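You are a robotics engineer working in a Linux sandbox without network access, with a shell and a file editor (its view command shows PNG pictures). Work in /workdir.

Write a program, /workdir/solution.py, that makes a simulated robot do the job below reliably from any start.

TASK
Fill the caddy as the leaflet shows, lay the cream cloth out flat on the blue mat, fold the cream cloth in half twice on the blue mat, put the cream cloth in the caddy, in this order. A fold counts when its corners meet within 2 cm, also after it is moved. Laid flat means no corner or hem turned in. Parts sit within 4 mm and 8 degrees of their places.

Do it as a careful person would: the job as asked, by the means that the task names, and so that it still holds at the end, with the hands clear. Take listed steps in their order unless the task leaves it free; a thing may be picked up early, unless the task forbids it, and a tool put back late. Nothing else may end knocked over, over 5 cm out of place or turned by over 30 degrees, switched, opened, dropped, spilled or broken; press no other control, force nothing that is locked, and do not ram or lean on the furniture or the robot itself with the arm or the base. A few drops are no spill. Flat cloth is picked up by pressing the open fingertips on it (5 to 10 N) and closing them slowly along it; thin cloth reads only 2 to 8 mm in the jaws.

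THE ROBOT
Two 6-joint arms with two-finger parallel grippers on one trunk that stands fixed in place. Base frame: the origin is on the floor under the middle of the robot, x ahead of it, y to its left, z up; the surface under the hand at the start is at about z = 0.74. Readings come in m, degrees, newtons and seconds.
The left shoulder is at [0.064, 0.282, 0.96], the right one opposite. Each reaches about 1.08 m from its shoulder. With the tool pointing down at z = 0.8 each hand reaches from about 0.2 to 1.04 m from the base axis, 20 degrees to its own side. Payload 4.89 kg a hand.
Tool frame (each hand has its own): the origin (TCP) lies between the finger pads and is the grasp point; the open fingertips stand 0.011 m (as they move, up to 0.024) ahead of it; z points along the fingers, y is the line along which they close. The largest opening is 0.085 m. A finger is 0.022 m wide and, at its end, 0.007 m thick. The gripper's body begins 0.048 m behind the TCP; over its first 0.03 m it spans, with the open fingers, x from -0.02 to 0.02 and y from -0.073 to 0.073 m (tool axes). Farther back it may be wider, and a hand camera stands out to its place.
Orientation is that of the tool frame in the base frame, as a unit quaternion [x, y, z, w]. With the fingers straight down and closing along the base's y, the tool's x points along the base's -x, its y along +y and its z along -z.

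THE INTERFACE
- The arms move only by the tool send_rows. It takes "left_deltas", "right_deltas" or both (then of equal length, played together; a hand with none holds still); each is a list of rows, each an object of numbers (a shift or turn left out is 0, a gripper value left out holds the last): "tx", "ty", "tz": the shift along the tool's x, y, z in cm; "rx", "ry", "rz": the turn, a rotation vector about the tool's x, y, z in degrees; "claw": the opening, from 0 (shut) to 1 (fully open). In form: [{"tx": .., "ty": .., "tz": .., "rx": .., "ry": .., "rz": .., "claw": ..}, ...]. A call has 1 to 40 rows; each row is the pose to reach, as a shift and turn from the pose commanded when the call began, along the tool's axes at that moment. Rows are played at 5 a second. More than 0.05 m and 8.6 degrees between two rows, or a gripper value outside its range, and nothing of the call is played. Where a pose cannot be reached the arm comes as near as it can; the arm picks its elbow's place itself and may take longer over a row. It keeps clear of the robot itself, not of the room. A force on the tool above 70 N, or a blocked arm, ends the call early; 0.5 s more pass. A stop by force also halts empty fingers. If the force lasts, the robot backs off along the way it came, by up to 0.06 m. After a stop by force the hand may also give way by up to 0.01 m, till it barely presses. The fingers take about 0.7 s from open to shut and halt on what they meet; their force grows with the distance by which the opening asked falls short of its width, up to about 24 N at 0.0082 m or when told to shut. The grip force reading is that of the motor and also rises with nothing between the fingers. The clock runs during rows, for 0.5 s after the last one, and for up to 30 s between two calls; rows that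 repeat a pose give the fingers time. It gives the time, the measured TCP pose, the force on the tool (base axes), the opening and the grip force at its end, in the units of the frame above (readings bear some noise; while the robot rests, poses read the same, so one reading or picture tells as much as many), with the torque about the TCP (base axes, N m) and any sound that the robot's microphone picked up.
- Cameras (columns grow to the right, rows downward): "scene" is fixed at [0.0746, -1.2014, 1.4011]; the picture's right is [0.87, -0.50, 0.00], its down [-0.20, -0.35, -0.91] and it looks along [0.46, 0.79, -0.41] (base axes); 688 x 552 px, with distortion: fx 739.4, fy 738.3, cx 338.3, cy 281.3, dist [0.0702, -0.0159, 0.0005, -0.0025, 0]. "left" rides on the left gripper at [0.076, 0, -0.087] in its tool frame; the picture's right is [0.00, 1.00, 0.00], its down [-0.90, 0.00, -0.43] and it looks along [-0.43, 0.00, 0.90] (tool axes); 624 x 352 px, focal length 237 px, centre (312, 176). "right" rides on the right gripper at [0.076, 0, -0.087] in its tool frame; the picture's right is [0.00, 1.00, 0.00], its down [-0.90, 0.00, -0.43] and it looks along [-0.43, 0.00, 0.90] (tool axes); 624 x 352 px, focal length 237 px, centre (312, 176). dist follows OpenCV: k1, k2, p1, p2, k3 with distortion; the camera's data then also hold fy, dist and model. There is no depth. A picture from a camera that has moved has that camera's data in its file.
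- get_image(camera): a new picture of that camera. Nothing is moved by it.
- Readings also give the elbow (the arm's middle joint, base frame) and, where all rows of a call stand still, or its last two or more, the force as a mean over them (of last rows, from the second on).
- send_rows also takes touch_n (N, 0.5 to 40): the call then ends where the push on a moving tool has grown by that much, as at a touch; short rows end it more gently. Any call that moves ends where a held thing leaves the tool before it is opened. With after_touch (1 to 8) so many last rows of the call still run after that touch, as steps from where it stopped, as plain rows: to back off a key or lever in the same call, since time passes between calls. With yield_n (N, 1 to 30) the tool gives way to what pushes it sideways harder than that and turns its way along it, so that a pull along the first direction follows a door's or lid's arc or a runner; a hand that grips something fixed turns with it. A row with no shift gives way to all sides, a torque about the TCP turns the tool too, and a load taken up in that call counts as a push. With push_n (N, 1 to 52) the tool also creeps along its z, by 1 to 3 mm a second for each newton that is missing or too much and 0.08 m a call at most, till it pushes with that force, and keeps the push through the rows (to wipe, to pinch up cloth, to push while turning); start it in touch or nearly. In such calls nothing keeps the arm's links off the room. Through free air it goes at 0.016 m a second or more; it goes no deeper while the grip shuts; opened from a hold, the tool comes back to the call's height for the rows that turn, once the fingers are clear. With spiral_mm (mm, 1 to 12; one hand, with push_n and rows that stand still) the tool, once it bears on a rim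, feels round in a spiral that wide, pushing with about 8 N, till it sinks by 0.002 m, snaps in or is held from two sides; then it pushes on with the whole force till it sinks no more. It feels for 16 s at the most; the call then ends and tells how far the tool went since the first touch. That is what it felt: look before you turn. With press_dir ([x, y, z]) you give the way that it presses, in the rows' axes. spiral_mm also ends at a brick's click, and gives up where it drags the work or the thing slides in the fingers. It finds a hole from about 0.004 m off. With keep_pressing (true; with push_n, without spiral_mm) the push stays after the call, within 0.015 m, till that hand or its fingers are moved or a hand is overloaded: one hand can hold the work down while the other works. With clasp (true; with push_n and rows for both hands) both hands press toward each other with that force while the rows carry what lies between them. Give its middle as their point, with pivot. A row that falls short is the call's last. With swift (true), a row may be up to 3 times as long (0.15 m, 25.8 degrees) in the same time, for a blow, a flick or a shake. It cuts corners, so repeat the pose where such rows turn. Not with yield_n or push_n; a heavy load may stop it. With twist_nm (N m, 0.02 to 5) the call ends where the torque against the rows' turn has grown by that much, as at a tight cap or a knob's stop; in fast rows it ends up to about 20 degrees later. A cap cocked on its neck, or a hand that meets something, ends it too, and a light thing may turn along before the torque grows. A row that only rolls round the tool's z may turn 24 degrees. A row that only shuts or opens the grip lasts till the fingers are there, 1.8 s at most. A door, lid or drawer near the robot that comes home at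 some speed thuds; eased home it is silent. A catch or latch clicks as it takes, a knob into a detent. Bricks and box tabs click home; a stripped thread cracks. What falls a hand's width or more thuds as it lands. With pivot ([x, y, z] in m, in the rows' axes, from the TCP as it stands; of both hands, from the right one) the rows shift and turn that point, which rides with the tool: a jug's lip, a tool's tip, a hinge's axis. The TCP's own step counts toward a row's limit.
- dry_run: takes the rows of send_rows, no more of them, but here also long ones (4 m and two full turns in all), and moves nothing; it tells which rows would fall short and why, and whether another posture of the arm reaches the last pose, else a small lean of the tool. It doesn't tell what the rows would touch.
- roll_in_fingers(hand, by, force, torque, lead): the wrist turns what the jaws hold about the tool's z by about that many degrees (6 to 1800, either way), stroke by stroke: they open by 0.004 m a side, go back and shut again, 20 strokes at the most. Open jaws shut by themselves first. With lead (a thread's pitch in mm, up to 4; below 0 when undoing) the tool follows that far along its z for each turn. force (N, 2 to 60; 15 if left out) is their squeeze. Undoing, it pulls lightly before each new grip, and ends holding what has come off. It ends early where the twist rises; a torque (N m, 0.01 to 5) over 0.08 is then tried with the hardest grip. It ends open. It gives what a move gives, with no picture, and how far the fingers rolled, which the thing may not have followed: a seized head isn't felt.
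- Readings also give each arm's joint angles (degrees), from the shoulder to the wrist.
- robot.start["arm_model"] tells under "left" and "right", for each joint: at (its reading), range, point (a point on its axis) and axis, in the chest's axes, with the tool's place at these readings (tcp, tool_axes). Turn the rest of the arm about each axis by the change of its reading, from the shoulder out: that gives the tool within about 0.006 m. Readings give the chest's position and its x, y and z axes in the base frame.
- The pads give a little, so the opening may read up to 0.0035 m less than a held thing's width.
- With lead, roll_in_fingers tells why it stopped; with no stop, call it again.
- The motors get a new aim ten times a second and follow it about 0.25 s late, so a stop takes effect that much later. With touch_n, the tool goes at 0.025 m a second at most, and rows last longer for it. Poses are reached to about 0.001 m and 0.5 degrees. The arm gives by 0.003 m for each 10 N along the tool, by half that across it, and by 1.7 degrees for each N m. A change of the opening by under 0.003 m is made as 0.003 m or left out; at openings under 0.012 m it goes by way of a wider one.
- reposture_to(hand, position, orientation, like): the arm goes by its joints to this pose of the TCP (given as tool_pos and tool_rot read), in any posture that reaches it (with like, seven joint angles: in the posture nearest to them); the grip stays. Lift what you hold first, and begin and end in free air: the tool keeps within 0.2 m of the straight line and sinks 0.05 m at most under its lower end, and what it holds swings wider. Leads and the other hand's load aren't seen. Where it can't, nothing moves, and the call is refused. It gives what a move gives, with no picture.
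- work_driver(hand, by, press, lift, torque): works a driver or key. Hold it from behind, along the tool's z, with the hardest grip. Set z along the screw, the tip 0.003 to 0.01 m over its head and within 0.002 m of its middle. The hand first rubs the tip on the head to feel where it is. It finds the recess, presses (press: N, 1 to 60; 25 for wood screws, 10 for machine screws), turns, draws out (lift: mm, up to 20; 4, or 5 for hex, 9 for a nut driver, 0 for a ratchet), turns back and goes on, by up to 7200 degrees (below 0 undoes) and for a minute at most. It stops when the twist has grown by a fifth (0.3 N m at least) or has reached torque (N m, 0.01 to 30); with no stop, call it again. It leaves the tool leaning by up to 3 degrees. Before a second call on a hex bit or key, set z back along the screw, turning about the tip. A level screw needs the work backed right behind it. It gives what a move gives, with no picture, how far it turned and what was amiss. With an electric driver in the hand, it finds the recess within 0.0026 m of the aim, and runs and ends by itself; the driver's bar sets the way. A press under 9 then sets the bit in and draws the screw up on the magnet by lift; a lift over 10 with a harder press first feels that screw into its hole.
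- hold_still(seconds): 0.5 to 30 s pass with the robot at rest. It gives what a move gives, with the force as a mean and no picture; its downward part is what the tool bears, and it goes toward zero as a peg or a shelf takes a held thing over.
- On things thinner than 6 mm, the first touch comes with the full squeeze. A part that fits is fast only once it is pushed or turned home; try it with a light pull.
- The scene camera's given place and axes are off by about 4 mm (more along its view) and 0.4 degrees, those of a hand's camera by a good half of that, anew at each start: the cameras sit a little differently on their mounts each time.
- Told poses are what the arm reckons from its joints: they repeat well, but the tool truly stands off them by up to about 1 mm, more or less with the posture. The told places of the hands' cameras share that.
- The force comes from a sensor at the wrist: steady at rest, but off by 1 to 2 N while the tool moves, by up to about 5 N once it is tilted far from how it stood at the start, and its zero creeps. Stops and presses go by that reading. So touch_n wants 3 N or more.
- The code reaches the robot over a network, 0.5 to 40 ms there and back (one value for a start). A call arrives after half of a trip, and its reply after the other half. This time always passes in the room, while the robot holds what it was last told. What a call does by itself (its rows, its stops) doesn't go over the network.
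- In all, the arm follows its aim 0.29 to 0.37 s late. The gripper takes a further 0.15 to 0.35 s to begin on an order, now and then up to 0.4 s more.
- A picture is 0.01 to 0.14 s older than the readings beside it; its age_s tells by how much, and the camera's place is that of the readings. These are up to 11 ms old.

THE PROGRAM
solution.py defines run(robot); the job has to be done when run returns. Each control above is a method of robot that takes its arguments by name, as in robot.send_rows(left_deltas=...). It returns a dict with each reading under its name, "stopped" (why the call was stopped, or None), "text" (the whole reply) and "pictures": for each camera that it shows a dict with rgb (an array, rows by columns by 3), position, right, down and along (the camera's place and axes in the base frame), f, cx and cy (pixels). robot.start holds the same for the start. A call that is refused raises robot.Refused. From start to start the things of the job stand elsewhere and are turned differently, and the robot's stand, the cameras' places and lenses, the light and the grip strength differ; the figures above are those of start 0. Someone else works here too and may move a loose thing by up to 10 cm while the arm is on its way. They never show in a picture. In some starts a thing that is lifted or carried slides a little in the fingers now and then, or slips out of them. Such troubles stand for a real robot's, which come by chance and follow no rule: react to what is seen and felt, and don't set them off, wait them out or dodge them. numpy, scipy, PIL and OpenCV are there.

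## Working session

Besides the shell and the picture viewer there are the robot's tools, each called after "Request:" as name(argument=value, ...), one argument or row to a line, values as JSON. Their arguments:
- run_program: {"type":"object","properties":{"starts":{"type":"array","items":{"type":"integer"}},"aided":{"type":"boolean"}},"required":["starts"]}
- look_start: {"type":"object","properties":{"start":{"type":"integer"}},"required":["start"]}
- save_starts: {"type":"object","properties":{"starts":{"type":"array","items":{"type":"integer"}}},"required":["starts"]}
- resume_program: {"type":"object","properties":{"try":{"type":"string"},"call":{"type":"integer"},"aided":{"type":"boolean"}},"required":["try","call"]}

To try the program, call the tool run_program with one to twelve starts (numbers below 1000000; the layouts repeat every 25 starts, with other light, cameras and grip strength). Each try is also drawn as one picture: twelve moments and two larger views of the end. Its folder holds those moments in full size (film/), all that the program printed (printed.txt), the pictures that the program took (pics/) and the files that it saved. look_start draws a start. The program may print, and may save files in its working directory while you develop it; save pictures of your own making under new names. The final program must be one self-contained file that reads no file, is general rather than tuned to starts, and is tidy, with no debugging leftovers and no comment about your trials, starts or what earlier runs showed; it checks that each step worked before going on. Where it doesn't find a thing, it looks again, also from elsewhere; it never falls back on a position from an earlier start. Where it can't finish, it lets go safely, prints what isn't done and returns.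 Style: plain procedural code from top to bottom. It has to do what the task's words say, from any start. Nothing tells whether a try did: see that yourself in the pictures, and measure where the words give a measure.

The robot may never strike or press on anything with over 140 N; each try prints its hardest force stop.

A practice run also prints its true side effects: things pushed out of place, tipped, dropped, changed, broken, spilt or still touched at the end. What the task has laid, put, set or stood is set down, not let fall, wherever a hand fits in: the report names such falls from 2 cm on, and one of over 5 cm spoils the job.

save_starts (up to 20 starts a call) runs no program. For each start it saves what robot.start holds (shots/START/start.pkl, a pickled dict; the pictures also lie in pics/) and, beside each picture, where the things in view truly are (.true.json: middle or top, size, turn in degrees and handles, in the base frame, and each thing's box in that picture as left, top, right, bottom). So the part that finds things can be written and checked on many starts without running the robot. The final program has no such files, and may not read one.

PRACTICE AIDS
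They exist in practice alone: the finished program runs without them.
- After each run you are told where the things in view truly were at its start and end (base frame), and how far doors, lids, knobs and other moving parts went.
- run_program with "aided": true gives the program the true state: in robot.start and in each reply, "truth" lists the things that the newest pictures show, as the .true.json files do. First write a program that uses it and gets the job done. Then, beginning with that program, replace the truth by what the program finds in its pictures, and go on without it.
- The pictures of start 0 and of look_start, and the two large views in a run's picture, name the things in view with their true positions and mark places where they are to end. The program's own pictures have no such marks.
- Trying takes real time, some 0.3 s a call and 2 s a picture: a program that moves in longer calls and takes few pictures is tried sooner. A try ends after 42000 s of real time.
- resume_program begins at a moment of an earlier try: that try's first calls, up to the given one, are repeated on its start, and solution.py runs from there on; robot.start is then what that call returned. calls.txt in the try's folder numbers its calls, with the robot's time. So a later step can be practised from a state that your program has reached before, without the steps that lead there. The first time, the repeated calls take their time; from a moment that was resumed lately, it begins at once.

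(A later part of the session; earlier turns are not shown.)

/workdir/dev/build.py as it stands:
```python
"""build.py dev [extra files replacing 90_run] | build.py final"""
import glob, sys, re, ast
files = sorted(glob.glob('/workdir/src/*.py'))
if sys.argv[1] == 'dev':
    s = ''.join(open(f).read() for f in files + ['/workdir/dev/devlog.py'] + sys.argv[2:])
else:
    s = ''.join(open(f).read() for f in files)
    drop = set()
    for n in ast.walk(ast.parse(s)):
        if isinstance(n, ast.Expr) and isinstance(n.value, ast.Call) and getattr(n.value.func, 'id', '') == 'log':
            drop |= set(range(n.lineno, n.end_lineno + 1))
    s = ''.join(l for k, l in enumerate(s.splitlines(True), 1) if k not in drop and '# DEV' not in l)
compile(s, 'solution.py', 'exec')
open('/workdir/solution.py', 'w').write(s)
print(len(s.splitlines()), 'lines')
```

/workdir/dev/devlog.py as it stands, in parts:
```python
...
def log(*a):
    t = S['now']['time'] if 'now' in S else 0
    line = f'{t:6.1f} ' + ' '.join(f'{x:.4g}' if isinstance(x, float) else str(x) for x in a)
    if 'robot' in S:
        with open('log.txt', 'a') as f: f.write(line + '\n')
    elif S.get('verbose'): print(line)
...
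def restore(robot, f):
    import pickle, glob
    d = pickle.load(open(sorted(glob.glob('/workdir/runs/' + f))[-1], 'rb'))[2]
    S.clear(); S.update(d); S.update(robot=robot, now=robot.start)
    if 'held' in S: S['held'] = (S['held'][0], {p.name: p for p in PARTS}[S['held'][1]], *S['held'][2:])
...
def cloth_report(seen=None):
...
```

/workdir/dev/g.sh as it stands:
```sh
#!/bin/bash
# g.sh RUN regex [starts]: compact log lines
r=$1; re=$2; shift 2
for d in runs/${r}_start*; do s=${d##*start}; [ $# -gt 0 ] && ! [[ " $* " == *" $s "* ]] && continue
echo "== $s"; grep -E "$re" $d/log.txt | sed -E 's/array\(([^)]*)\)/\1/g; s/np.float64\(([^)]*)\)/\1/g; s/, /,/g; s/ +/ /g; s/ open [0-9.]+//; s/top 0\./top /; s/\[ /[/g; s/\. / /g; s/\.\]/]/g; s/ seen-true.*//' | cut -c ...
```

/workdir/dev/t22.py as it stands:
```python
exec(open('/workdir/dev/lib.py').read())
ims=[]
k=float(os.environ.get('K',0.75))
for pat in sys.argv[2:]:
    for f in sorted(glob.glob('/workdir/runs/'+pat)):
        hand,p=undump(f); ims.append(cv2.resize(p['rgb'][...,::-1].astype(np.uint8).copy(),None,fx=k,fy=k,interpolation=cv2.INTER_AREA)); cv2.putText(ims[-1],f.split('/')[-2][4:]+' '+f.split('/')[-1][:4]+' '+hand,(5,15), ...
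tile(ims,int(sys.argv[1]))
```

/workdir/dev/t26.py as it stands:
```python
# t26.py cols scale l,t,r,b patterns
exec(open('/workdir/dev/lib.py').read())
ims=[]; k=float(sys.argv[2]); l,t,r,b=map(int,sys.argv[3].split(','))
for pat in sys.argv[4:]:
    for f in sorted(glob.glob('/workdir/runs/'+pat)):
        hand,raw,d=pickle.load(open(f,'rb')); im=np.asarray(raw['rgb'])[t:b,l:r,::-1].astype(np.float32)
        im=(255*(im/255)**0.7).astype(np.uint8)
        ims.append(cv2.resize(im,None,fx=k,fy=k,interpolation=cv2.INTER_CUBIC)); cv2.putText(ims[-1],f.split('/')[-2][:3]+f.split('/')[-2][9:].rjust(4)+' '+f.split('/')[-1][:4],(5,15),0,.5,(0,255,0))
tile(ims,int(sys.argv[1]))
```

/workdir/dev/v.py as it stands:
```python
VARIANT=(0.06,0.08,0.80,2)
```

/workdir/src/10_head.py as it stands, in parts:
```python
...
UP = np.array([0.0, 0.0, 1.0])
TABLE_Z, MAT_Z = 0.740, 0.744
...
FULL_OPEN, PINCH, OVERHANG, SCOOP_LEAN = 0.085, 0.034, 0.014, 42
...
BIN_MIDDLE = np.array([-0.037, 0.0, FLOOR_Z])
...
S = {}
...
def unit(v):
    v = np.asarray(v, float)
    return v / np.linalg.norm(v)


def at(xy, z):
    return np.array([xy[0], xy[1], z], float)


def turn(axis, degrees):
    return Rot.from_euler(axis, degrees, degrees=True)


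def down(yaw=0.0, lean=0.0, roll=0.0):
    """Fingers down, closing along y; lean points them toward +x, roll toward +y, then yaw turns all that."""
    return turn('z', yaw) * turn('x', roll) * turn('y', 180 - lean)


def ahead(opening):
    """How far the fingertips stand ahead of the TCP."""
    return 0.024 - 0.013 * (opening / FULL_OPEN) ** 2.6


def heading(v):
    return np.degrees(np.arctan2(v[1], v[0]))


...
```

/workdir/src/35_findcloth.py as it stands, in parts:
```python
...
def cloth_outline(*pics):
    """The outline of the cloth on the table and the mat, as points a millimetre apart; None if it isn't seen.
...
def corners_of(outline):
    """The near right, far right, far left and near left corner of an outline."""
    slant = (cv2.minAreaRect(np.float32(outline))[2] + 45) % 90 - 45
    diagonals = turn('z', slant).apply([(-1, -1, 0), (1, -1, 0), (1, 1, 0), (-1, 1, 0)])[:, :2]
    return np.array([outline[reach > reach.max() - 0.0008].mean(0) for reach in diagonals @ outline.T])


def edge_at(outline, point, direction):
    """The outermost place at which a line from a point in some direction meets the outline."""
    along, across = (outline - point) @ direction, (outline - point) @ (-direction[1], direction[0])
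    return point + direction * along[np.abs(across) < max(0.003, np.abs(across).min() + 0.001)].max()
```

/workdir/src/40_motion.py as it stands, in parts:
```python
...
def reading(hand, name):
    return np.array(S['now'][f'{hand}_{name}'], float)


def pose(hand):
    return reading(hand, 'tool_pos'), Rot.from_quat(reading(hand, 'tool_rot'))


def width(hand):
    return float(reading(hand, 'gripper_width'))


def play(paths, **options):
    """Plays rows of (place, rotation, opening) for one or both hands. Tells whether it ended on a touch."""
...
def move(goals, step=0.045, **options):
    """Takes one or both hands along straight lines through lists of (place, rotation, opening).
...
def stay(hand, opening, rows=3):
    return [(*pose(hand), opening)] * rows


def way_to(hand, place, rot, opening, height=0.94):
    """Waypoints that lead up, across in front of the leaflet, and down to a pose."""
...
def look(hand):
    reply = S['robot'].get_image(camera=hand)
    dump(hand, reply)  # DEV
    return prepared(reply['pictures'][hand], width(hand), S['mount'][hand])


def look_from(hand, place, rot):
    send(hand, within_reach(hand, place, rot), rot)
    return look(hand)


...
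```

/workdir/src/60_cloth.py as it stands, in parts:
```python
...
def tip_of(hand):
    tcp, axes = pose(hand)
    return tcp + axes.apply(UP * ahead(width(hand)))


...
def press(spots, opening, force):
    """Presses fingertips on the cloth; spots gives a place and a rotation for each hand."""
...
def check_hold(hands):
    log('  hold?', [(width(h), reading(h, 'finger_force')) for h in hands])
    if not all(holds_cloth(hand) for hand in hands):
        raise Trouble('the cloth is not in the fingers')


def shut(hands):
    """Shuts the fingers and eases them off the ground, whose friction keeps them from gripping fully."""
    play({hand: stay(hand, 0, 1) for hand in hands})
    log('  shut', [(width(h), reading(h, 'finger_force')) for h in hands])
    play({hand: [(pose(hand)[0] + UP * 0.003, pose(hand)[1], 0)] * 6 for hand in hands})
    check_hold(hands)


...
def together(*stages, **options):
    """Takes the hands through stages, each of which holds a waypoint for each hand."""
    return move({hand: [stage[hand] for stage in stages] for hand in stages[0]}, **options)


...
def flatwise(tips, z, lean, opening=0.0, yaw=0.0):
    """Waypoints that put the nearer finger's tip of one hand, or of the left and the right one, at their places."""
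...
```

View /workdir/view/a.png

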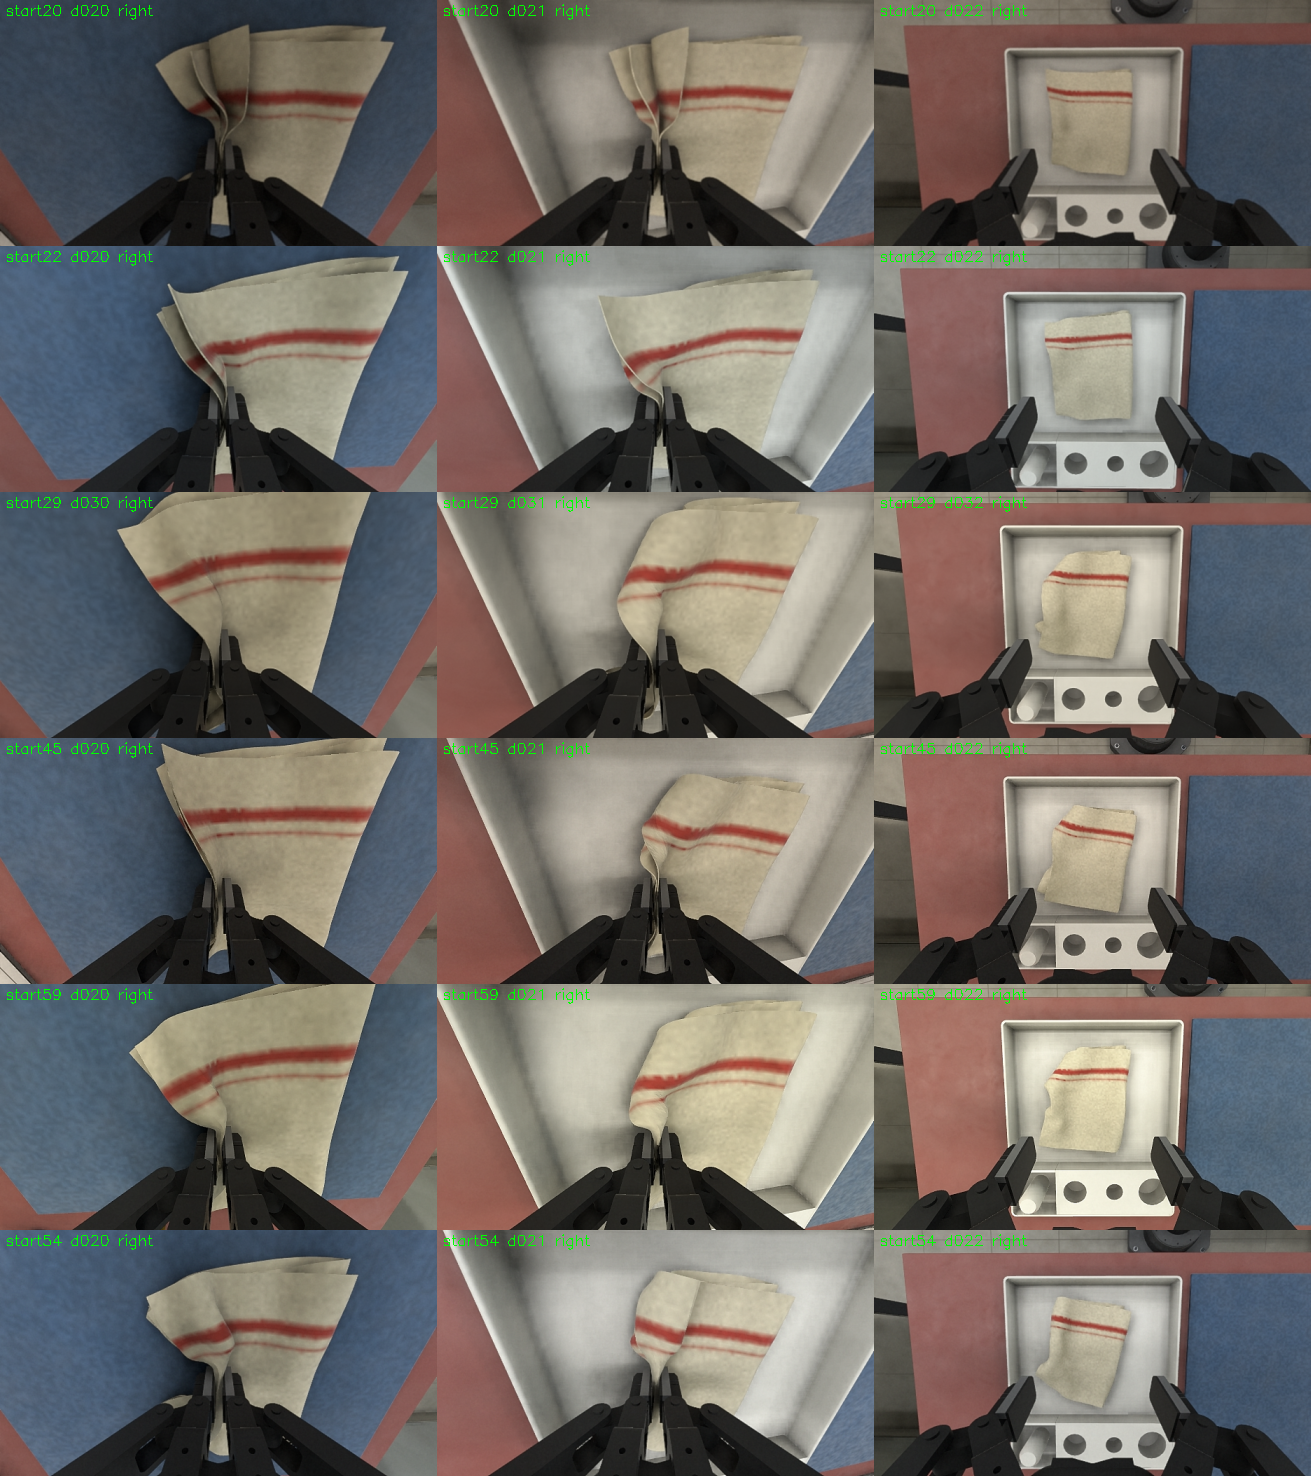

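```bash
cd /workdir; sed -n '/^def stow/,/^def folds_in/p' dev/60_cloth_v3.py; W=150 dev/g.sh 054 'VARIANT|SPREAD|shut' | awk '/==/{p=0;print} /VARIANT/{print} /SPREAD/{p=1} p{print}' | cut -c1-150
```

```text
def stow(outline):
    """Draws the folded cloth by its end over the caddy's wall and lays it in the bin."""
    corners = corners_of(outline)
    inset = 0.045
    edge = edge_at(outline, np.array([corners[1, 0] - inset, corners[:, 1].mean()]), np.array([0, -1.0]))
    send('right', at(edge, 0.86), down(), 0.06)
    gather_end(edge)
    place, rot = S['caddy']
    middle = place + rot.apply(BIN_MIDDLE)

    def over_bin(y, z, roll=0, opening=0.0):
        return fingertips('right', at(middle + rot.apply((0.06 - inset, y, 0)), z), rot * down(0, 0, roll), opening)

    move({'right': [(pose('right')[0] + (0, -0.01, 0.024), None, 0), over_bin(0.17, 0.81, 10), over_bin(0.10, 0.81, 10),
                    over_bin(0.03, 0.79, 10)]}, step=0.015)
    log('  over', cloth_report())
    check_hold(['right'])
    z, end, roll = 0.757, -0.06, S['V2']
    move({'right': [over_bin(-0.02, 0.775, 10), over_bin(end, z, roll)]}, step=0.015)
    log('  laid', width('right'), reading('right', 'finger_force'), cloth_report())
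    move({'right': [over_bin(end, z, roll, 0.016)] * 2
          + [over_bin(end + 0.008 - opening / 2, z, 0, opening) for opening in (0.026, 0.036, 0.046, 0.056, 0.056)]
          + [over_bin(end - 0.02, z, 0, 0.056) for z in (0.79, 0.82)]}, step=0.015)
    look('right')  # DEV
    log('  RELEASED', cloth_report())
    pat = lambda y, z: fingertips('right', at(middle + rot.apply((0.06 - inset, y, 0)), z), rot * down(90), 0.05)
    move({'right': [pat(end + S['V3'][0], 0.80), pat(end + S['V3'][0], 0.78)]})
    move({'right': [pat(end + S['V3'][1], 0.748)]}, step=0.005, touch_n=5)
    look('right')  # DEV
    log('  PAT', tip_of('right')[2], cloth_report())
    move({'right': [(at(pose('right')[0], 0.85), None, None)]}, step=0.02)
    look_from('right', middle + (0.02, 0, 0.17), down(0, -20))
    log('  END', cloth_report())


def folds_in(outline):
== 18
 24.5 VARIANT 0.06 0 (-0.01,0.008)
== 20
 22.9 VARIANT 0.05 0 (0,0)
== 22
 22.3 VARIANT 0.06 -20 (0,0)
 113.6 nearly [55 24] at [33,24,36] [[-18,2,33],[22,-3,-34],[15,4,-35],[-18,-3,35]] top 815 SPREAD 80
 115.6 placed [0.0248 0.04 0.0098] at [42,26,13] [[-10,2,11],[13,-2,-12],[6,2,-12],[-10,-2,13]] top 771 SPREAD 34
 121.8 cloth 0.02405 at [50,26,3] [[-1,2,0],[5,-2,-2],[-2,2,-2],[0,-3,2]] top 761 SPREAD 8
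 138.5 shut [(0.0065,8.3)]
 147.7 shut [(0.006,7.)]
 152.8 shut [(0.0043,29.)]
 154.6 gathered at [48,62,10] [[-2,-1,5],[4,1,1],[-1,1,-6],[-2,-2,1]] top 775 SPREAD 11
 161.3 over at [0,-347,48] [[-2,-1,4],[4,0,0],[-1,2,-6],[-1,-2,1]] top 814 SPREAD 10
 163.6 laid 0.0043 29.0 at [0,-436,19] [[-3,1,5],[4,1,0],[-1,0,-8],[-1,-1,4]] top 78 SPREAD 13
 167.0 RELEASED at [-4,-455,4] [[0,-2,5],[2,1,-2],[2,7,-3],[-2,-7,-1]] top 775 SPREAD 15
 172.5 PAT 0.7488 at [-4,-460,9] [[0,-2,5],[1,4,-7],[0,8,-8],[1,-9,8]] top 772 SPREAD 23
 179.1 END at [-3,-460,5] [[1,-2,3],[1,4,-3],[-1,7,-3],[0,-10,2]] top 77 SPREAD 18
== 28
 22.3 VARIANT 0.05 0 (-0.01,0.008)
== 29
 23.1 VARIANT 0.06 0 (-0.01,0.008)
 111.2 nearly [52 -10] at [27,-14,35] [[-18,4,32],[24,3,-34],[12,-5,-34],[-18,-1,35]] top 816 SPREAD 81
 113.3 placed [0.0195 0.0037 0.0106] at [36,-13,13] [[-10,3,10],[16,2,-10],[4,-6,-12],[-10,0,13]] top 772 SPREAD 35
 119.4 cloth 0.02406 at [46,-12,3] [[-1,5,1],[6,1,-2],[-6,-7,-2],[0,2,2]] top 762 SPREAD 14
 131.5 shut [(0.0053,19.9)]
 133.3 gathered at [36,19,15] [[2,1,6],[5,-1,-3],[-4,-1,-14],[-1,0,10]] top 779 SPREAD 24
 139.6 over at [-8,-351,52] [[1,-1,9],[8,0,-1],[-6,5,-18],[-3,-4,12]] top 819 SPREAD 31
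 141.8 laid 0.0048 18.8 at [-7,-440,21] [[1,0,8],[5,-2,-1],[-5,3,-19],[-2,-1,12]] top 787 SPREAD 31
 144.8 RELEASED at [-5,-453,6] [[1,-4,5],[7,-3,-1],[-7,16,-5],[-1,-10,1]] top 775 SPREAD 27
 150.4 PAT 0.7495 at [-5,-451,8] [[0,-4,5],[3,-6,-3],[-8,12,-6],[5,-4,6]] top 771 SPREAD 24
 156.6 END at [-2,-453,7] [[0,-4,5],[4,-2,-5],[-10,12,-5],[5,-8,6]] top 769 SPREAD 27
== 3
 22.7 VARIANT 0.05 0 (-0.01,0.008)
== 34
 24.7 VARIANT 0.06 0 (0,0)
 121.2 nearly [53 22] at [31,24,35] [[-17,4,33],[22,-3,-34],[13,0,-34],[-17,-1,36]] top 815 SPREAD 80
 123.2 placed [0.0207 0.0381 0.0098] at [38,24,13] [[-10,4,11],[15,-2,-12],[6,0,-12],[-10,-1,14]] top 771 SPREAD 36
 129.7 cloth 0.02427 at [47,24,3] [[-2,4,1],[6,-2,-2],[-3,0,-2],[-1,-1,2]] top 762 SPREAD 10
 143.6 shut [(0.0096,29.1)]
 145.5 gathered at [44,64,16] [[-6,-1,3],[6,0,1],[-4,2,-5],[3,-2,2]] top 774 SPREAD 12
== 4
 23.3 VARIANT 0.06 0 (0,0)
 120.2 nearly [52 -14] at [33,-14,36] [[-18,4,35],[20,-2,-34],[16,-2,-35],[-18,0,35]] top 815 SPREAD 79
 122.2 placed [0.0185 0.0008 0.0092] at [38,-14,13] [[-12,3,11],[15,-1,-12],[11,-1,-12],[-12,0,12]] top 769 SPREAD 36
 128.6 cloth 0.02461 at [47,-14,4] [[-3,4,2],[6,-1,-2],[2,-2,-3],[-5,0,2]] top 763 SPREAD 12
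 141.4 shut [(0.0072,20.7)]
 143.3 gathered at [41,20,15] [[-4,2,2],[5,-1,0],[3,-1,-6],[-6,2,3]] top 773 SPREAD 13
 149.6 over at [-4,-350,54] [[-4,1,2],[5,-2,0],[3,-1,-6],[-5,0,4]] top 814 SPREAD 13
 151.6 laid 0.0041 33.5 at [-4,-435,24] [[-3,1,2],[5,-2,0],[3,-2,-6],[-5,1,3]] top 782 SPREAD 12
 154.7 RELEASED at [-6,-458,12] [[-3,0,3],[5,-1,0],[0,1,-10],[-3,-1,6]] top 777 SPREAD 16
 160.2 PAT 0.7491 at [-11,-465,7] [[-2,-1,3],[4,2,-5],[0,5,-6],[-2,-5,9]] top 775 SPREAD 18
 166.9 END at [-9,-464,5] [[-1,0,1],[6,2,-2],[-4,3,-3],[-1,-4,5]] top 771 SPREAD 12
== 43
 23.4 VARIANT 0.05 -20 (0,0)
== 45
 22.0 VARIANT 0.06 -20 (0,0)
 109.0 nearly [51 -121] at [31,-120,35] [[-18,4,33],[22,-3,-34],[13,-1,-34],[-18,-1,35]] top 815 SPREAD 80
 111.0 placed [0.0173 -0.1066 0.0096] at [37,-120,13] [[-13,3,11],[16,-2,-12],[7,1,-12],[-12,-2,13]] top 771 SPREAD 38
 116.8 cloth 0.02411 at [45,-121,3] [[-4,2,1],[8,-1,-2],[-1,1,-2],[-3,-1,2]] top 764 SPREAD 13
 133.2 shut [(0.0084,12.8)]
 139.1 shut [(0.0045,39.8)]
 140.9 gathered at [42,-81,13] [[-3,1,2],[7,-3,1],[-3,2,-3],[-2,-1,-1]] top 775 SPREAD 12
 145.8 over at [-1,-347,54] [[-3,1,2],[7,-3,1],[-2,3,-3],[-2,0,-1]] top 817 SPREAD 12
 148.0 laid 0.0045 39.5 at [-1,-433,24] [[-3,3,1],[7,-1,1],[-2,2,-4],[-3,-2,1]] top 782 SPREAD 11
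 151.4 RELEASED at [-4,-459,13] [[-1,4,8],[6,-2,4],[-3,0,-12],[-3,-2,0]] top 776 SPREAD 20
 157.1 PAT 0.7495 at [-6,-463,11] [[-7,-3,3],[5,-7,-2],[-2,3,-10],[3,6,9]] top 773 SPREAD 20
 163.2 END at [-6,-465,9] [[-7,-3,2],[6,-3,-4],[-1,5,-8],[2,1,9]] top 771 SPREAD 18
== 47
 22.0 VARIANT 0.05 0 (0,0)
 109.9 nearly [52 21] at [28,22,36] [[-20,3,34],[24,-2,-35],[16,0,-35],[-20,-2,35]] top 816 SPREAD 83
 111.9 placed [0.0191 0.0369 0.0094] at [37,22,13] [[-11,3,11],[15,-1,-12],[7,0,-12],[-11,-2,12]] top 77 SPREAD 35
 118.0 cloth 0.02393 at [46,22,3] [[-2,3,1],[6,-1,-2],[-2,0,-2],[-2,-3,2]] top 762 SPREAD 9
 134.3 shut [(0.0076,14.2)]
 139.0 shut [(0.0036,31.8)]
 140.8 gathered at [38,48,22] [[-8,7,6],[7,-6,-7],[0,0,-11],[2,-2,12]] top 778 SPREAD 24
 147.5 over at [-6,-350,60] [[-8,6,7],[7,-5,-7],[-2,1,-12],[3,-3,11]] top 815 SPREAD 24
 149.5 laid 0.0032 31.6 at [-5,-437,29] [[-8,8,6],[7,-6,-6],[-2,-1,-13],[3,-1,12]] top 785 SPREAD 25
 152.6 RELEASED at [-4,-453,15] [[-7,2,7],[8,0,-6],[-5,6,-11],[3,-7,8]] top 772 SPREAD 24
 157.9 PAT 0.7501 at [-6,-454,3] [[-6,1,3],[8,-1,-2],[-5,7,-2],[4,-9,-1]] top 772 SPREAD 18
 164.3 END at [-6,-456,5] [[-5,1,4],[8,0,-3],[-6,8,-3],[4,-9,1]] top 771 SPREAD 20
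== 9
 22.1 VARIANT 0.05 -20 (0,0)
 117.6 nearly [52 24] at [28,25,34] [[-18,4,32],[23,-2,-33],[15,-2,-33],[-18,-1,34]] top 813 SPREAD 79
 119.6 placed [0.0198 0.0393 0.0106] at [37,24,13] [[-11,4,10],[14,-1,-12],[6,-1,-12],[-10,-1,12]] top 771 SPREAD 34
 125.6 cloth 0.0242 at [45,24,3] [[-3,4,0],[7,-1,-2],[-2,-1,-2],[-3,-1,2]] top 764 SPREAD 11
 137.7 shut [(0.0084,42.9)]
 139.4 gathered at [34,40,17] [[1,12,7],[1,-6,-5],[-5,-10,-15],[4,3,14]] top 775 SPREAD 33
```

```bash
cd /workdir; ls -d runs/05[6-9]* runs/06[0-4]*; cat dev/p2.py | head -40; cat runs/058*/log.txt | cut -c1-200; ls runs/058*/ runs/061*/ | grep pkl | tr '\n' ' '; cat runs/061*/log.txt | cut -c1-200
```

```text
runs/056_start22
runs/057_start22
runs/058_start22
runs/059_start22
runs/060_start22
runs/061_start22
runs/062_start22
runs/063_start22
runs/064_start22

def stow(outline):
    gap = S['V1']
    corners = corners_of(outline)
    middle = corners.mean(0)
    along = unit(corners[3] - corners[0])
    inward = np.array([along[1], -along[0]])
    edge = edge_at(outline, middle + along * S['V2'], -inward)
    yaw = heading(inward)
    move({'left': way_to('left', np.array([0.56, corners[:, 1].max() + 0.38, 0.98]), down(), FULL_OPEN)})
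    press({'right': (edge + inward * (gap / 2 - 0.006), turn('z', yaw) * turn('y', -3) * down(-90))}, gap, 7)
    look('right')
    tcp, axes = pose('right')
    play({'right': [(tcp + at(inward, 0) * (gap - opening) / 2, axes, opening)
                    for opening in np.r_[np.linspace(gap, 0.014, 6)[1:], 0.014, 0.014]]}, push_n=7)
    look('right')
    log('  pushed', cloth_report())
    play({'right': stay('right', 0.014, 3)}, push_n=2.5)
    shut(['right'])
    look('right')
    log('  gathered', cloth_report())
    place, rot = S['caddy']
    bin_middle = place + rot.apply(BIN_MIDDLE)
    bin_yaw = heading(rot.apply((0, 1, 0)))
    grip = tip_of('right')

    def held_at(tip, yaw, lean=0.0, opening=0.0):
        return fingertips('right', tip, turn('z', yaw) * turn('y', -lean) * down(-90), opening)

    def over_bin(y, z, lean=0.0, opening=0.0):
        return held_at(at(bin_middle + rot.apply((-S['V2'], y, 0)), z), bin_yaw, lean, opening)

    tow = np.array([0.10, 0, 0])
    axle = grip + turn('z', yaw).apply(tow)
    radius = axle[0] - bin_middle[0] + S['V2']
    way = []
    for angle in np.linspace(yaw, bin_yaw, 10)[1:]:
        a, a0 = np.radians([angle, yaw])
        tip = axle + radius * np.array([np.sin(a0) - np.sin(a), np.cos(a) - np.cos(a0), 0]) - turn('z', angle).apply(tow)
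        way.append(held_at(at(tip, 0.757), angle, 20))
 129.2 start (0.045, 0.0, 0.8) at [42, 24, 3] [[-3, 3, 1], [7, -1, -2], [-2, 1, -2], [-3, -2, 2]] top 0.762 SPREAD 11
 144.6   pushed at [41, 24, 3] [[-2, 4, 1], [8, -1, -2], [-1, 1, -2], [-6, -3, 2]] top 0.765 SPREAD 15
 147.9   shut [(0.0079, array(23.6))]
 149.8   hold? [(0.0029, array(7.9))]
 149.8   gathered at [40, 23, 2] [[0, 5, 2], [10, 0, -1], [0, 2, -1], [-11, -6, 2]] top 0.785 SPREAD 22
 154.4   turned [0.0047 0.2905 0.0118] at [45, 20, 2] [[-5, 3, 3], [-1, 18, -1], [-5, 7, -1], [10, -27, 0]] top 0.787 SPREAD 46
 158.2   wall at [45, -191, 5] [[-5, 4, 0], [1, 19, -4], [-4, 9, -4], [9, -30, 10]] top 0.829 SPREAD 52
 161.6   laid at [44, -335, 4] [[-5, 2, 2], [-1, 19, -2], [-4, 12, -2], [10, -32, 0]] top 0.787 SPREAD 52
 167.5   END at [44, -334, 3] [[-6, 2, 2], [-1, 18, -1], [-4, 11, -1], [10, -30, -1]] top 0.771 SPREAD 49
d020_run.pkl d021_run.pkl d022_stow.pkl d023_stow.pkl d024_stow.pkl d025_stow.pkl d026_stow.pkl d027_stow.pkl d028_stow.pkl d020_run.pkl d021_run.pkl d022_shove.pkl d023_shove.pkl d024_shove.pkl d025_see_cloth.pkl d026_see_cloth.pkl d027_shove.pkl d028_shove.pkl d029_shove.pkl d030_see_cloth.pkl d031_see_cloth.pkl  129.2 start at [42, 24, 3] [[-3, 3, 1], [7, -1, -2], [-2, 1, -2], [-3, -2, 2]] top 0.762 SPREAD 11 [[-0.0875  0.0175]
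 [ 0.0485  0.0235]
 [ 0.0485  0.1915]
 [-0.0975  0.1815]]
 141.5 pressed 1.868 [-1.5 -1.   5. ] [0.07 0.   0.  ] [ 0.5084 -0.032   0.744 ]
 144.5 arc [-3.1  0.4  3.5] [-0.01 -0.07  0.01] [ 0.6193 -0.0011  0.7442] at [39, -6, 3] [[-1, 4, 1], [5, -6, -2], [0, 1, -2], [-4, 0, 2]] top 0.78 SPREAD 12
 147.3 arc [-1.3  2.1  2.7] [-0.01 -0.01 -0.05] [ 0.7104 -0.0514  0.7443] at [21, -13, 2] [[1, 4, 2], [4, -7, -1], [2, 3, -1], [-7, 1, 2]] top 0.797 SPREAD 14
 155.1   cloth 0.01766 at [20, -12, 2] [[1, 4, 2], [4, -7, -1], [3, 2, -1], [-7, 1, 2]] top 0.791 SPREAD 14
 155.1 end [0.0657 0.0214] [0.0681 0.0662] [-59, 31, 124, -173]
 167.2 pressed -176.3 [-1.7  0.3  4. ] [-0.14 -0.08 -0.04] [ 0.7532 -0.0723  0.7443]
 170.1 arc [ 2.5 -0.6  3.7] [ 0.05 -0.05 -0.01] [ 0.6524 -0.0787  0.7439] at [-42, 22, 2] [[2, 4, 2], [1, -8, -1], [5, 0, -1], [-7, 5, 2]] top 0.784 SPREAD 16
 172.9 arc [ 1.9 -0.2  2.4] [ 0.09 -0.03 -0.05] [ 0.563  -0.0849  0.7442] at [-72, 31, 6] [[3, 2, 3], [-5, -3, -3], [5, -1, -5], [-4, 1, 4]] top 0.78 SPREAD 13
 178.6   cloth 0.01807 at [-71, 27, 2] [[3, 3, 2], [-3, -6, -1], [5, 2, -1], [-5, 2, 2]] top 0.777 SPREAD 11
 178.6 end [-0.1103  0.0545] [0.0085 0.0715] [-86, -3, 86, -178]
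```

```bash
cd /workdir; K=0.7 python3 dev/t22.py 3 '058_start22/d02[2-5]*' '061_start22/d02[2-5]*' '061_start22/d02[789]*' '061_start22/d031*'
```

```text
(no output)
```

View /workdir/view/a.png

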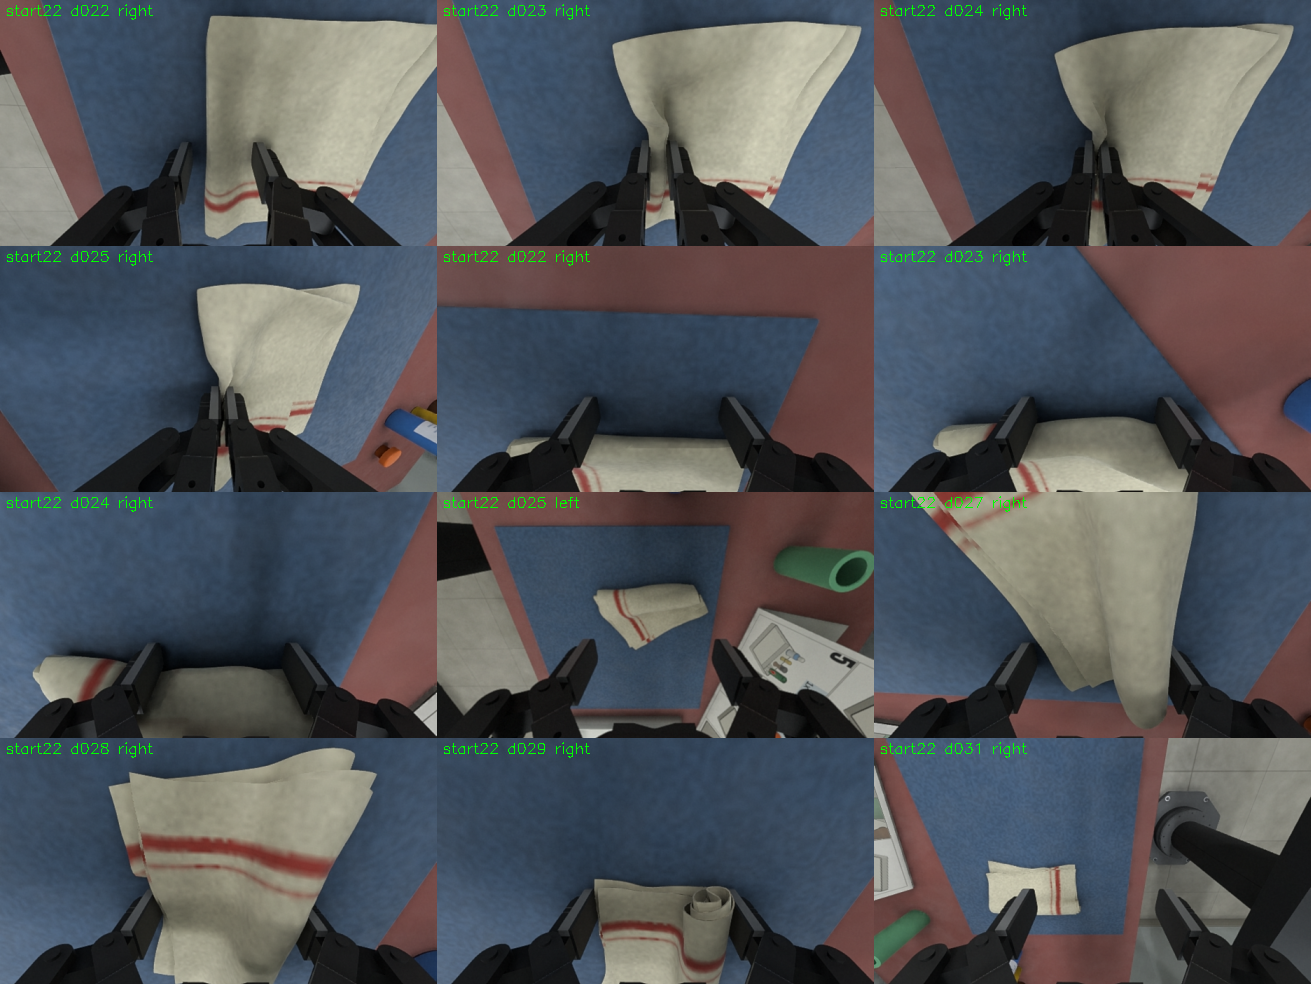

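```bash
cd /workdir; cat > dev/p5.py <<'E'

def stow(outline):
    inset, push, low, tilt, lean = S['V'][:5]
    corners = corners_of(outline)
    along = unit(corners[3] - corners[0])
    inward = np.array([along[1], -along[0]])
    edge = edge_at(outline, corners[0] + along * inset + inward * 0.05, -inward)
    yaw = heading(inward)
    move({'left': way_to('left', np.array([0.56, corners[:, 1].max() + 0.38, 0.98]), down(), FULL_OPEN)})

    def at_spine(d, z, opening, lean=tilt):
        return flatwise({'right': edge + inward * d}, MAT_Z + z, lean, opening, yaw)

    move({'right': way_to('right', *at_spine(-0.008, 0.06, 0.08)['right'])})
    together(at_spine(-0.008, 0.01, 0.08), at_spine(-0.008, low, 0.08), step=0.02)
    together(at_spine(push * 0.6, low, 0.08), step=0.005)
    look('right')
    log('  half', reading('right', 'contact_force'), cloth_report())
    together(at_spine(push, low, 0.06), step=0.005)
    look('right')
    log('  pushed', reading('right', 'contact_force'), cloth_report())
    together(*[at_spine(push, z, o) for z, o in ((low, 0.05), (low, 0.04), (0.004, 0.03), (0.005, 0.02), (0.005, 0.012), (0.005, 0.012), (0.005, 0.012))])
    look('right')
    play({'right': stay('right', 0, 1)})
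    check_hold(['right'])
    look('right')
    log('  gathered', reading('right', 'contact_force'), cloth_report())
    place, rot = S['caddy']
    middle = place + rot.apply(BIN_MIDDLE + (0.085 - inset, 0, 0))
    bin_yaw = heading(rot.apply((0, 1, 0)))
    grip = tip_of('right')

    def over_bin(y, z, lean=lean, opening=0.0):
        return flatwise({'right': middle + rot.apply((0, y, 0))}, z, lean, opening, bin_yaw)

    tow = np.array([0.085, 0, 0])
    axle = grip + turn('z', yaw).apply(tow)
    radius = np.array([0, axle[0] - middle[0], 0])
    together(*[flatwise({'right': axle + turn('z', yaw).apply(radius) - turn('z', angle).apply(tow + radius)}, 0.755, lean, 0, angle)
               for angle in np.linspace(yaw, bin_yaw, 10)[1:]], step=0.015)
    look('right')
    log('  turned', radius, tip_of('right') - middle, cloth_report())
    before = rot.inv().apply(tip_of('right') - middle)[1]
    together(*[over_bin(min(y, before), z) for y, z in ((0.23, 0.765), (0.18, 0.795), (0.1, 0.795), (0.03, 0.775), (-0.015, 0.76), (-0.035, 0.753))], step=0.015)
    look('right')
    log('  laid', width('right'), cloth_report())
    together(*[over_bin(-0.035, 0.753, lean, 0.025)] * 3, over_bin(-0.06, 0.765, lean, 0.025), over_bin(-0.08, 0.8, lean, 0.025), step=0.012)
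    look_from('right', middle + (0.02, 0, 0.17), down(0, -20))
    log('  END', cloth_report())

def run(robot):
    n = int(os.getcwd().split('start')[-1])
    restore(robot, f'055_start{n}/d019*')
    S['V'] = VARIANT
    outline = cloth_outline(look('left'), look('right'))
    log('start', VARIANT, cloth_report())
    stow(outline)
E
echo "VARIANT=(0.08,0.04,0.002,6,25)" > dev/v.py; python3 dev/build.py dev dev/p5.py dev/v.py
```

```text
1551 lines
```

Request:
resume_program(
  try="055_start22",
  call=70,
  aided=true,
)

```text
start 22: the program ran to its end; ended at 174 s after 21 calls; force stops 0; side effects: none; picture: runs/066_start22/film.png
truly, at the start (base frame, m): blue starch bottle middle [0.719, 0.116, 0.803], turned -119.0 degrees; yellow stain stick middle [0.725, 0.19, 0.786], turned -103.0 degrees; round clothes brush middle [0.732, 0.266, 0.793], turned 7.0 degrees; green lint roll middle [0.911, 0.003, 0.79], turned 108.0 degrees; orange stopper middle [0.818, 0.143, 0.752], turned -146.0 degrees; cream cloth middle [0.53, 0.192, 0.74], its own corners [[0.394, 0.366, 0.717], [0.391, 0.026, 0.73], [0.669, 0.022, 0.745], [0.664, 0.364, 0.741]], 100% lying open; blue mat top [0.625, -0.155, 0.744], turned -90.0 degrees; caddy top [0.573, -0.525, 0.744], turned -90.0 degrees; caddy middle [0.61, -0.525, 0.772], turned -90.0 degrees
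truly, at the end (base frame, m): blue starch bottle middle [0.719, 0.116, 0.803], turned -119.0 degrees; yellow stain stick middle [0.725, 0.19, 0.786], turned -103.0 degrees; round clothes brush middle [0.732, 0.266, 0.793], turned 7.0 degrees; green lint roll middle [0.911, 0.003, 0.79], turned 108.0 degrees; orange stopper middle [0.818, 0.143, 0.752], turned -146.0 degrees; cream cloth middle [0.58, -0.502, 0.749], its own corners [[0.67, -0.465, 0.748], [0.658, -0.45, 0.75], [0.662, -0.422, 0.746], [0.662, -0.428, 0.746]], 29% lying open; blue mat top [0.625, -0.155, 0.744], turned -90.0 degrees; caddy top [0.573, -0.525, 0.744], turned -90.0 degrees; caddy middle [0.61, -0.525, 0.772], turned -90.0 degrees; leaflet middle [0.933, -0.306, 0.873], turned -102.0 degrees
```

```bash
cd /workdir; cut -c1-200 runs/066*/log.txt; K=0.7 python3 dev/t22.py 3 '066_start22/d02[2-9]*'
```

```text
 129.2 start (0.08, 0.04, 0.002, 6, 25) at [42, 24, 3] [[-3, 3, 1], [7, -1, -2], [-2, 1, -2], [-3, -2, 2]] top 0.762 SPREAD 11
 143.6   half [-1.  -0.1  0.6] at [50, 26, 3] [[-2, 3, 1], [8, -1, -2], [-4, 0, -2], [-2, -2, 2]] top 0.768 SPREAD 12
 144.8   pushed [-0.5  0.   0.2] at [67, 30, 3] [[-2, 3, 1], [8, -1, -2], [-4, 0, -2], [-2, -2, 2]] top 0.768 SPREAD 12
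 153.3   hold? [(0.0032, array(10.4))]
 153.3   gathered [-0.2  0.   1. ] at [66, 28, 2] [[-5, 3, 2], [17, 2, -1], [6, 3, -1], [-18, -9, 1]] top 0.769 SPREAD 37
 157.9   turned [0.     0.0806 0.    ] [0.1565 0.4707 0.0089] at [208, 170, -2] [[-4, 2, 3], [3, 17, -1], [-5, -7, -1], [5, -11, 0]] top 0.77 SPREAD 28
 167.5   laid 0.0029 at [38, -287, 4] [[-5, -8, 2], [-1, 20, -2], [-1, 14, -2], [6, -25, 1]] top 0.775 SPREAD 46
 174.2   END at [38, -286, 4] [[-5, -9, 2], [-1, 19, -2], [-1, 13, -2], [7, -24, 0]] top 0.772 SPREAD 44
```

View /workdir/view/a.png

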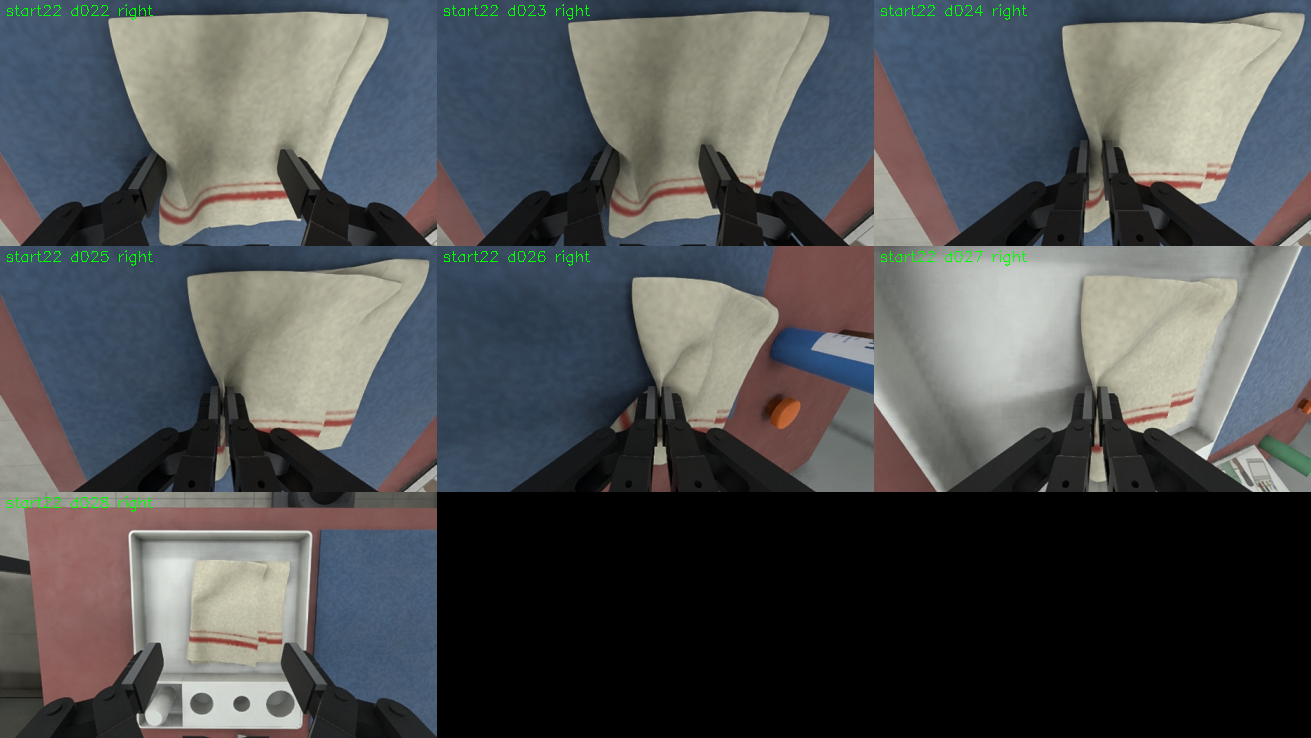

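```bash
cd /workdir; cat > dev/p6.py <<'E'

def stow(outline):
    inset, gap, dz, rise = S['V'][:4]
    _, right, left, _ = corners_of(outline)
    along = unit(left - right)
    outward = np.array([along[1], -along[0]])
    edge = edge_at(outline, right + along * inset - outward * 0.05, outward)
    yaw = heading(outward)
    move({'left': way_to('left', np.array([0.56, left[1] + 0.38, 0.98]), down(), FULL_OPEN)})

    def rot_for(opening, extra=0.0):
        return turn('z', yaw) * turn('y', np.degrees((dz - extra) / (opening + 0.007))) * down(-90)

    press({'right': (edge - outward * (gap / 2 - 0.005), rot_for(gap))}, gap, 7)
    log('pressed', reading('right', 'contact_force'), reading('right', 'torque'))
    tcp, axes = pose('right')
    pin = tcp + axes.apply(UP * ahead(gap)) - at(outward * gap / 2, 0)
    look('right')
    for opening in np.linspace(gap, 0.012, 8)[1:]:
        rot = rot_for(opening, rise * (gap - opening))
        side = rot.apply((0, 1, 0)); side = side * np.sign(side[:2] @ outward)
        now = pose('right')
        s0 = now[1].apply((0, 1, 0)); s0 = s0 * np.sign(s0[:2] @ outward)
        z = (now[0] + now[1].apply(UP * ahead(width('right'))) - s0 * width('right') / 2)[2]
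        place = at(pin, z) + side * opening / 2 - rot.apply(UP * ahead(opening))
        play({'right': [(place, rot, opening)] * 3}, push_n=7)
        look('right')
        log('  at', opening, width('right'), reading('right', 'contact_force'), reading('right', 'torque'), cloth_report())
    shut(['right'])
    move({'right': [(pose('right')[0] + UP * 0.025, None, 0)]})
    look('right')
    log('  lifted', width('right'), reading('right', 'finger_force'), cloth_report())

def run(robot):
    n = int(os.getcwd().split('start')[-1])
    restore(robot, f'055_start{n}/d019*')
    S['V'] = VARIANT
    outline = cloth_outline(look('left'), look('right'))
    log('start', VARIANT, cloth_report())
    stow(outline)
E
echo "VARIANT=(0.025,0.055,0.0025,0.0)" > dev/v.py; python3 dev/build.py dev dev/p6.py dev/v.py
```

```text
1534 lines
```

Request:
resume_program(
  try="055_start22",
  call=70,
  aided=true,
)

```text
start 22: the program ran to its end; ended at 162 s after 26 calls; force stops 0; side effects: pressing cloth is still touched; picture: runs/067_start22/film.png
truly, at the start (base frame, m): blue starch bottle middle [0.719, 0.116, 0.803], turned -119.0 degrees; yellow stain stick middle [0.725, 0.19, 0.786], turned -103.0 degrees; round clothes brush middle [0.732, 0.266, 0.793], turned 7.0 degrees; green lint roll middle [0.911, 0.003, 0.79], turned 108.0 degrees; orange stopper middle [0.818, 0.143, 0.752], turned -146.0 degrees; cream cloth middle [0.53, 0.192, 0.74], its own corners [[0.394, 0.366, 0.717], [0.391, 0.026, 0.73], [0.669, 0.022, 0.745], [0.664, 0.364, 0.741]], 100% lying open; blue mat top [0.625, -0.155, 0.744], turned -90.0 degrees; caddy top [0.573, -0.525, 0.744], turned -90.0 degrees; caddy middle [0.61, -0.525, 0.772], turned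 -90.0 degrees
truly, at the end (base frame, m): blue starch bottle middle [0.719, 0.116, 0.803], turned -119.0 degrees; yellow stain stick middle [0.725, 0.19, 0.786], turned -103.0 degrees; round clothes brush middle [0.732, 0.266, 0.793], turned 7.0 degrees; green lint roll middle [0.911, 0.003, 0.79], turned 108.0 degrees; orange stopper middle [0.818, 0.143, 0.752], turned -146.0 degrees; cream cloth middle [0.599, -0.052, 0.755], its own corners [[0.634, -0.126, 0.812], [0.634, -0.119, 0.808], [0.632, -0.13, 0.781], [0.632, -0.127, 0.767]], 24% lying open; blue mat top [0.625, -0.155, 0.744], turned -90.0 degrees; caddy top [0.573, -0.525, 0.744], turned -90.0 degrees; leaflet middle [0.933, -0.306, 0.873], turned -102.0 degrees; caddy middle [0.61, -0.525, 0.772], turned -90.0 degrees
```

```bash
cd /workdir; W=170 dev/g.sh 067 .; python3 dev/t26.py 3 2 200,170,424,352 '067_start22/d02[2-9]*' '067_start22/d03*'
```

```text
== 22
 129.2 start (0.025,0.055,0.0025,0.0) at [42,24,3] [[-3,3,1],[7,-1,-2],[-2,1,-2],[-3,-2,2]] top 762 SPREAD 11
 142.3 pressed [-1.2 -0.8 8.9] [-0.06 0.06 -0.01]
 143.6 at 0.04886 0.0496 [0.9 -0.3 6.9] [-0.02 0.09 0 ] at [42,24,3] [[-3,3,1],[6,-1,-2],[-2,1,-2],[-3,-2,2]] top 762 SPREAD 10
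 145.0 at 0.04271 0.04 [0.8 -0.3 8.5] [0.01 -0.08 -0.05] at [38,25,10] [[-3,3,6],[4,-2,-7],[2,0,-9],[-1,-2,9]] top 763 SPREAD 18
 146.3 at 0.03657 0.0348 [1.6 0.2 8.2] [0 -0.01 -0.02] at [35,24,11] [[-2,4,8],[2,-2,-9],[0,1,-10],[0,-3,11]] top 766 SPREAD 21
 148.6 at 0.03043 0.0304 [0.1 -0.1 8.6] [0.04 -0.11 -0.03] at [31,25,12] [[-2,2,8],[2,-1,-9],[0,1,-11],[0,-3,12]] top 769 SPREAD 23
 150.0 at 0.02429 0.0208 [-0.6 0.9 7.2] [0.01 0.02 -0.03] at [21,26,20] [[-3,4,15],[4,-2,-15],[2,0,-19],[-2,-2,17]] top 781 SPREAD 36
 151.3 at 0.01814 0.0173 [0 -0.9 6.6] [-0.04 0.06 0.01] at [13,26,21] [[-7,4,18],[8,-2,-16],[5,1,-19],[-7,-3,18]] top 783 SPREAD 39
 152.7 at 0.012 0.0079 [2 0.1 8.1] [0 -0.07 -0.01] at [12,26,23] [[0,5,16],[5,-1,-12],[1,1,-20],[-5,-5,16]] top 784 SPREAD 37
 158.4 shut [(0.0079,5.)]
 160.3 hold? [(0.0076,3.9)]
 161.8 lifted 0.0032 27.5 at [8,30,48] [[1,7,16],[-1,-5,-11],[-1,-2,-25],[1,-1,20]] top 812 SPREAD 45
```

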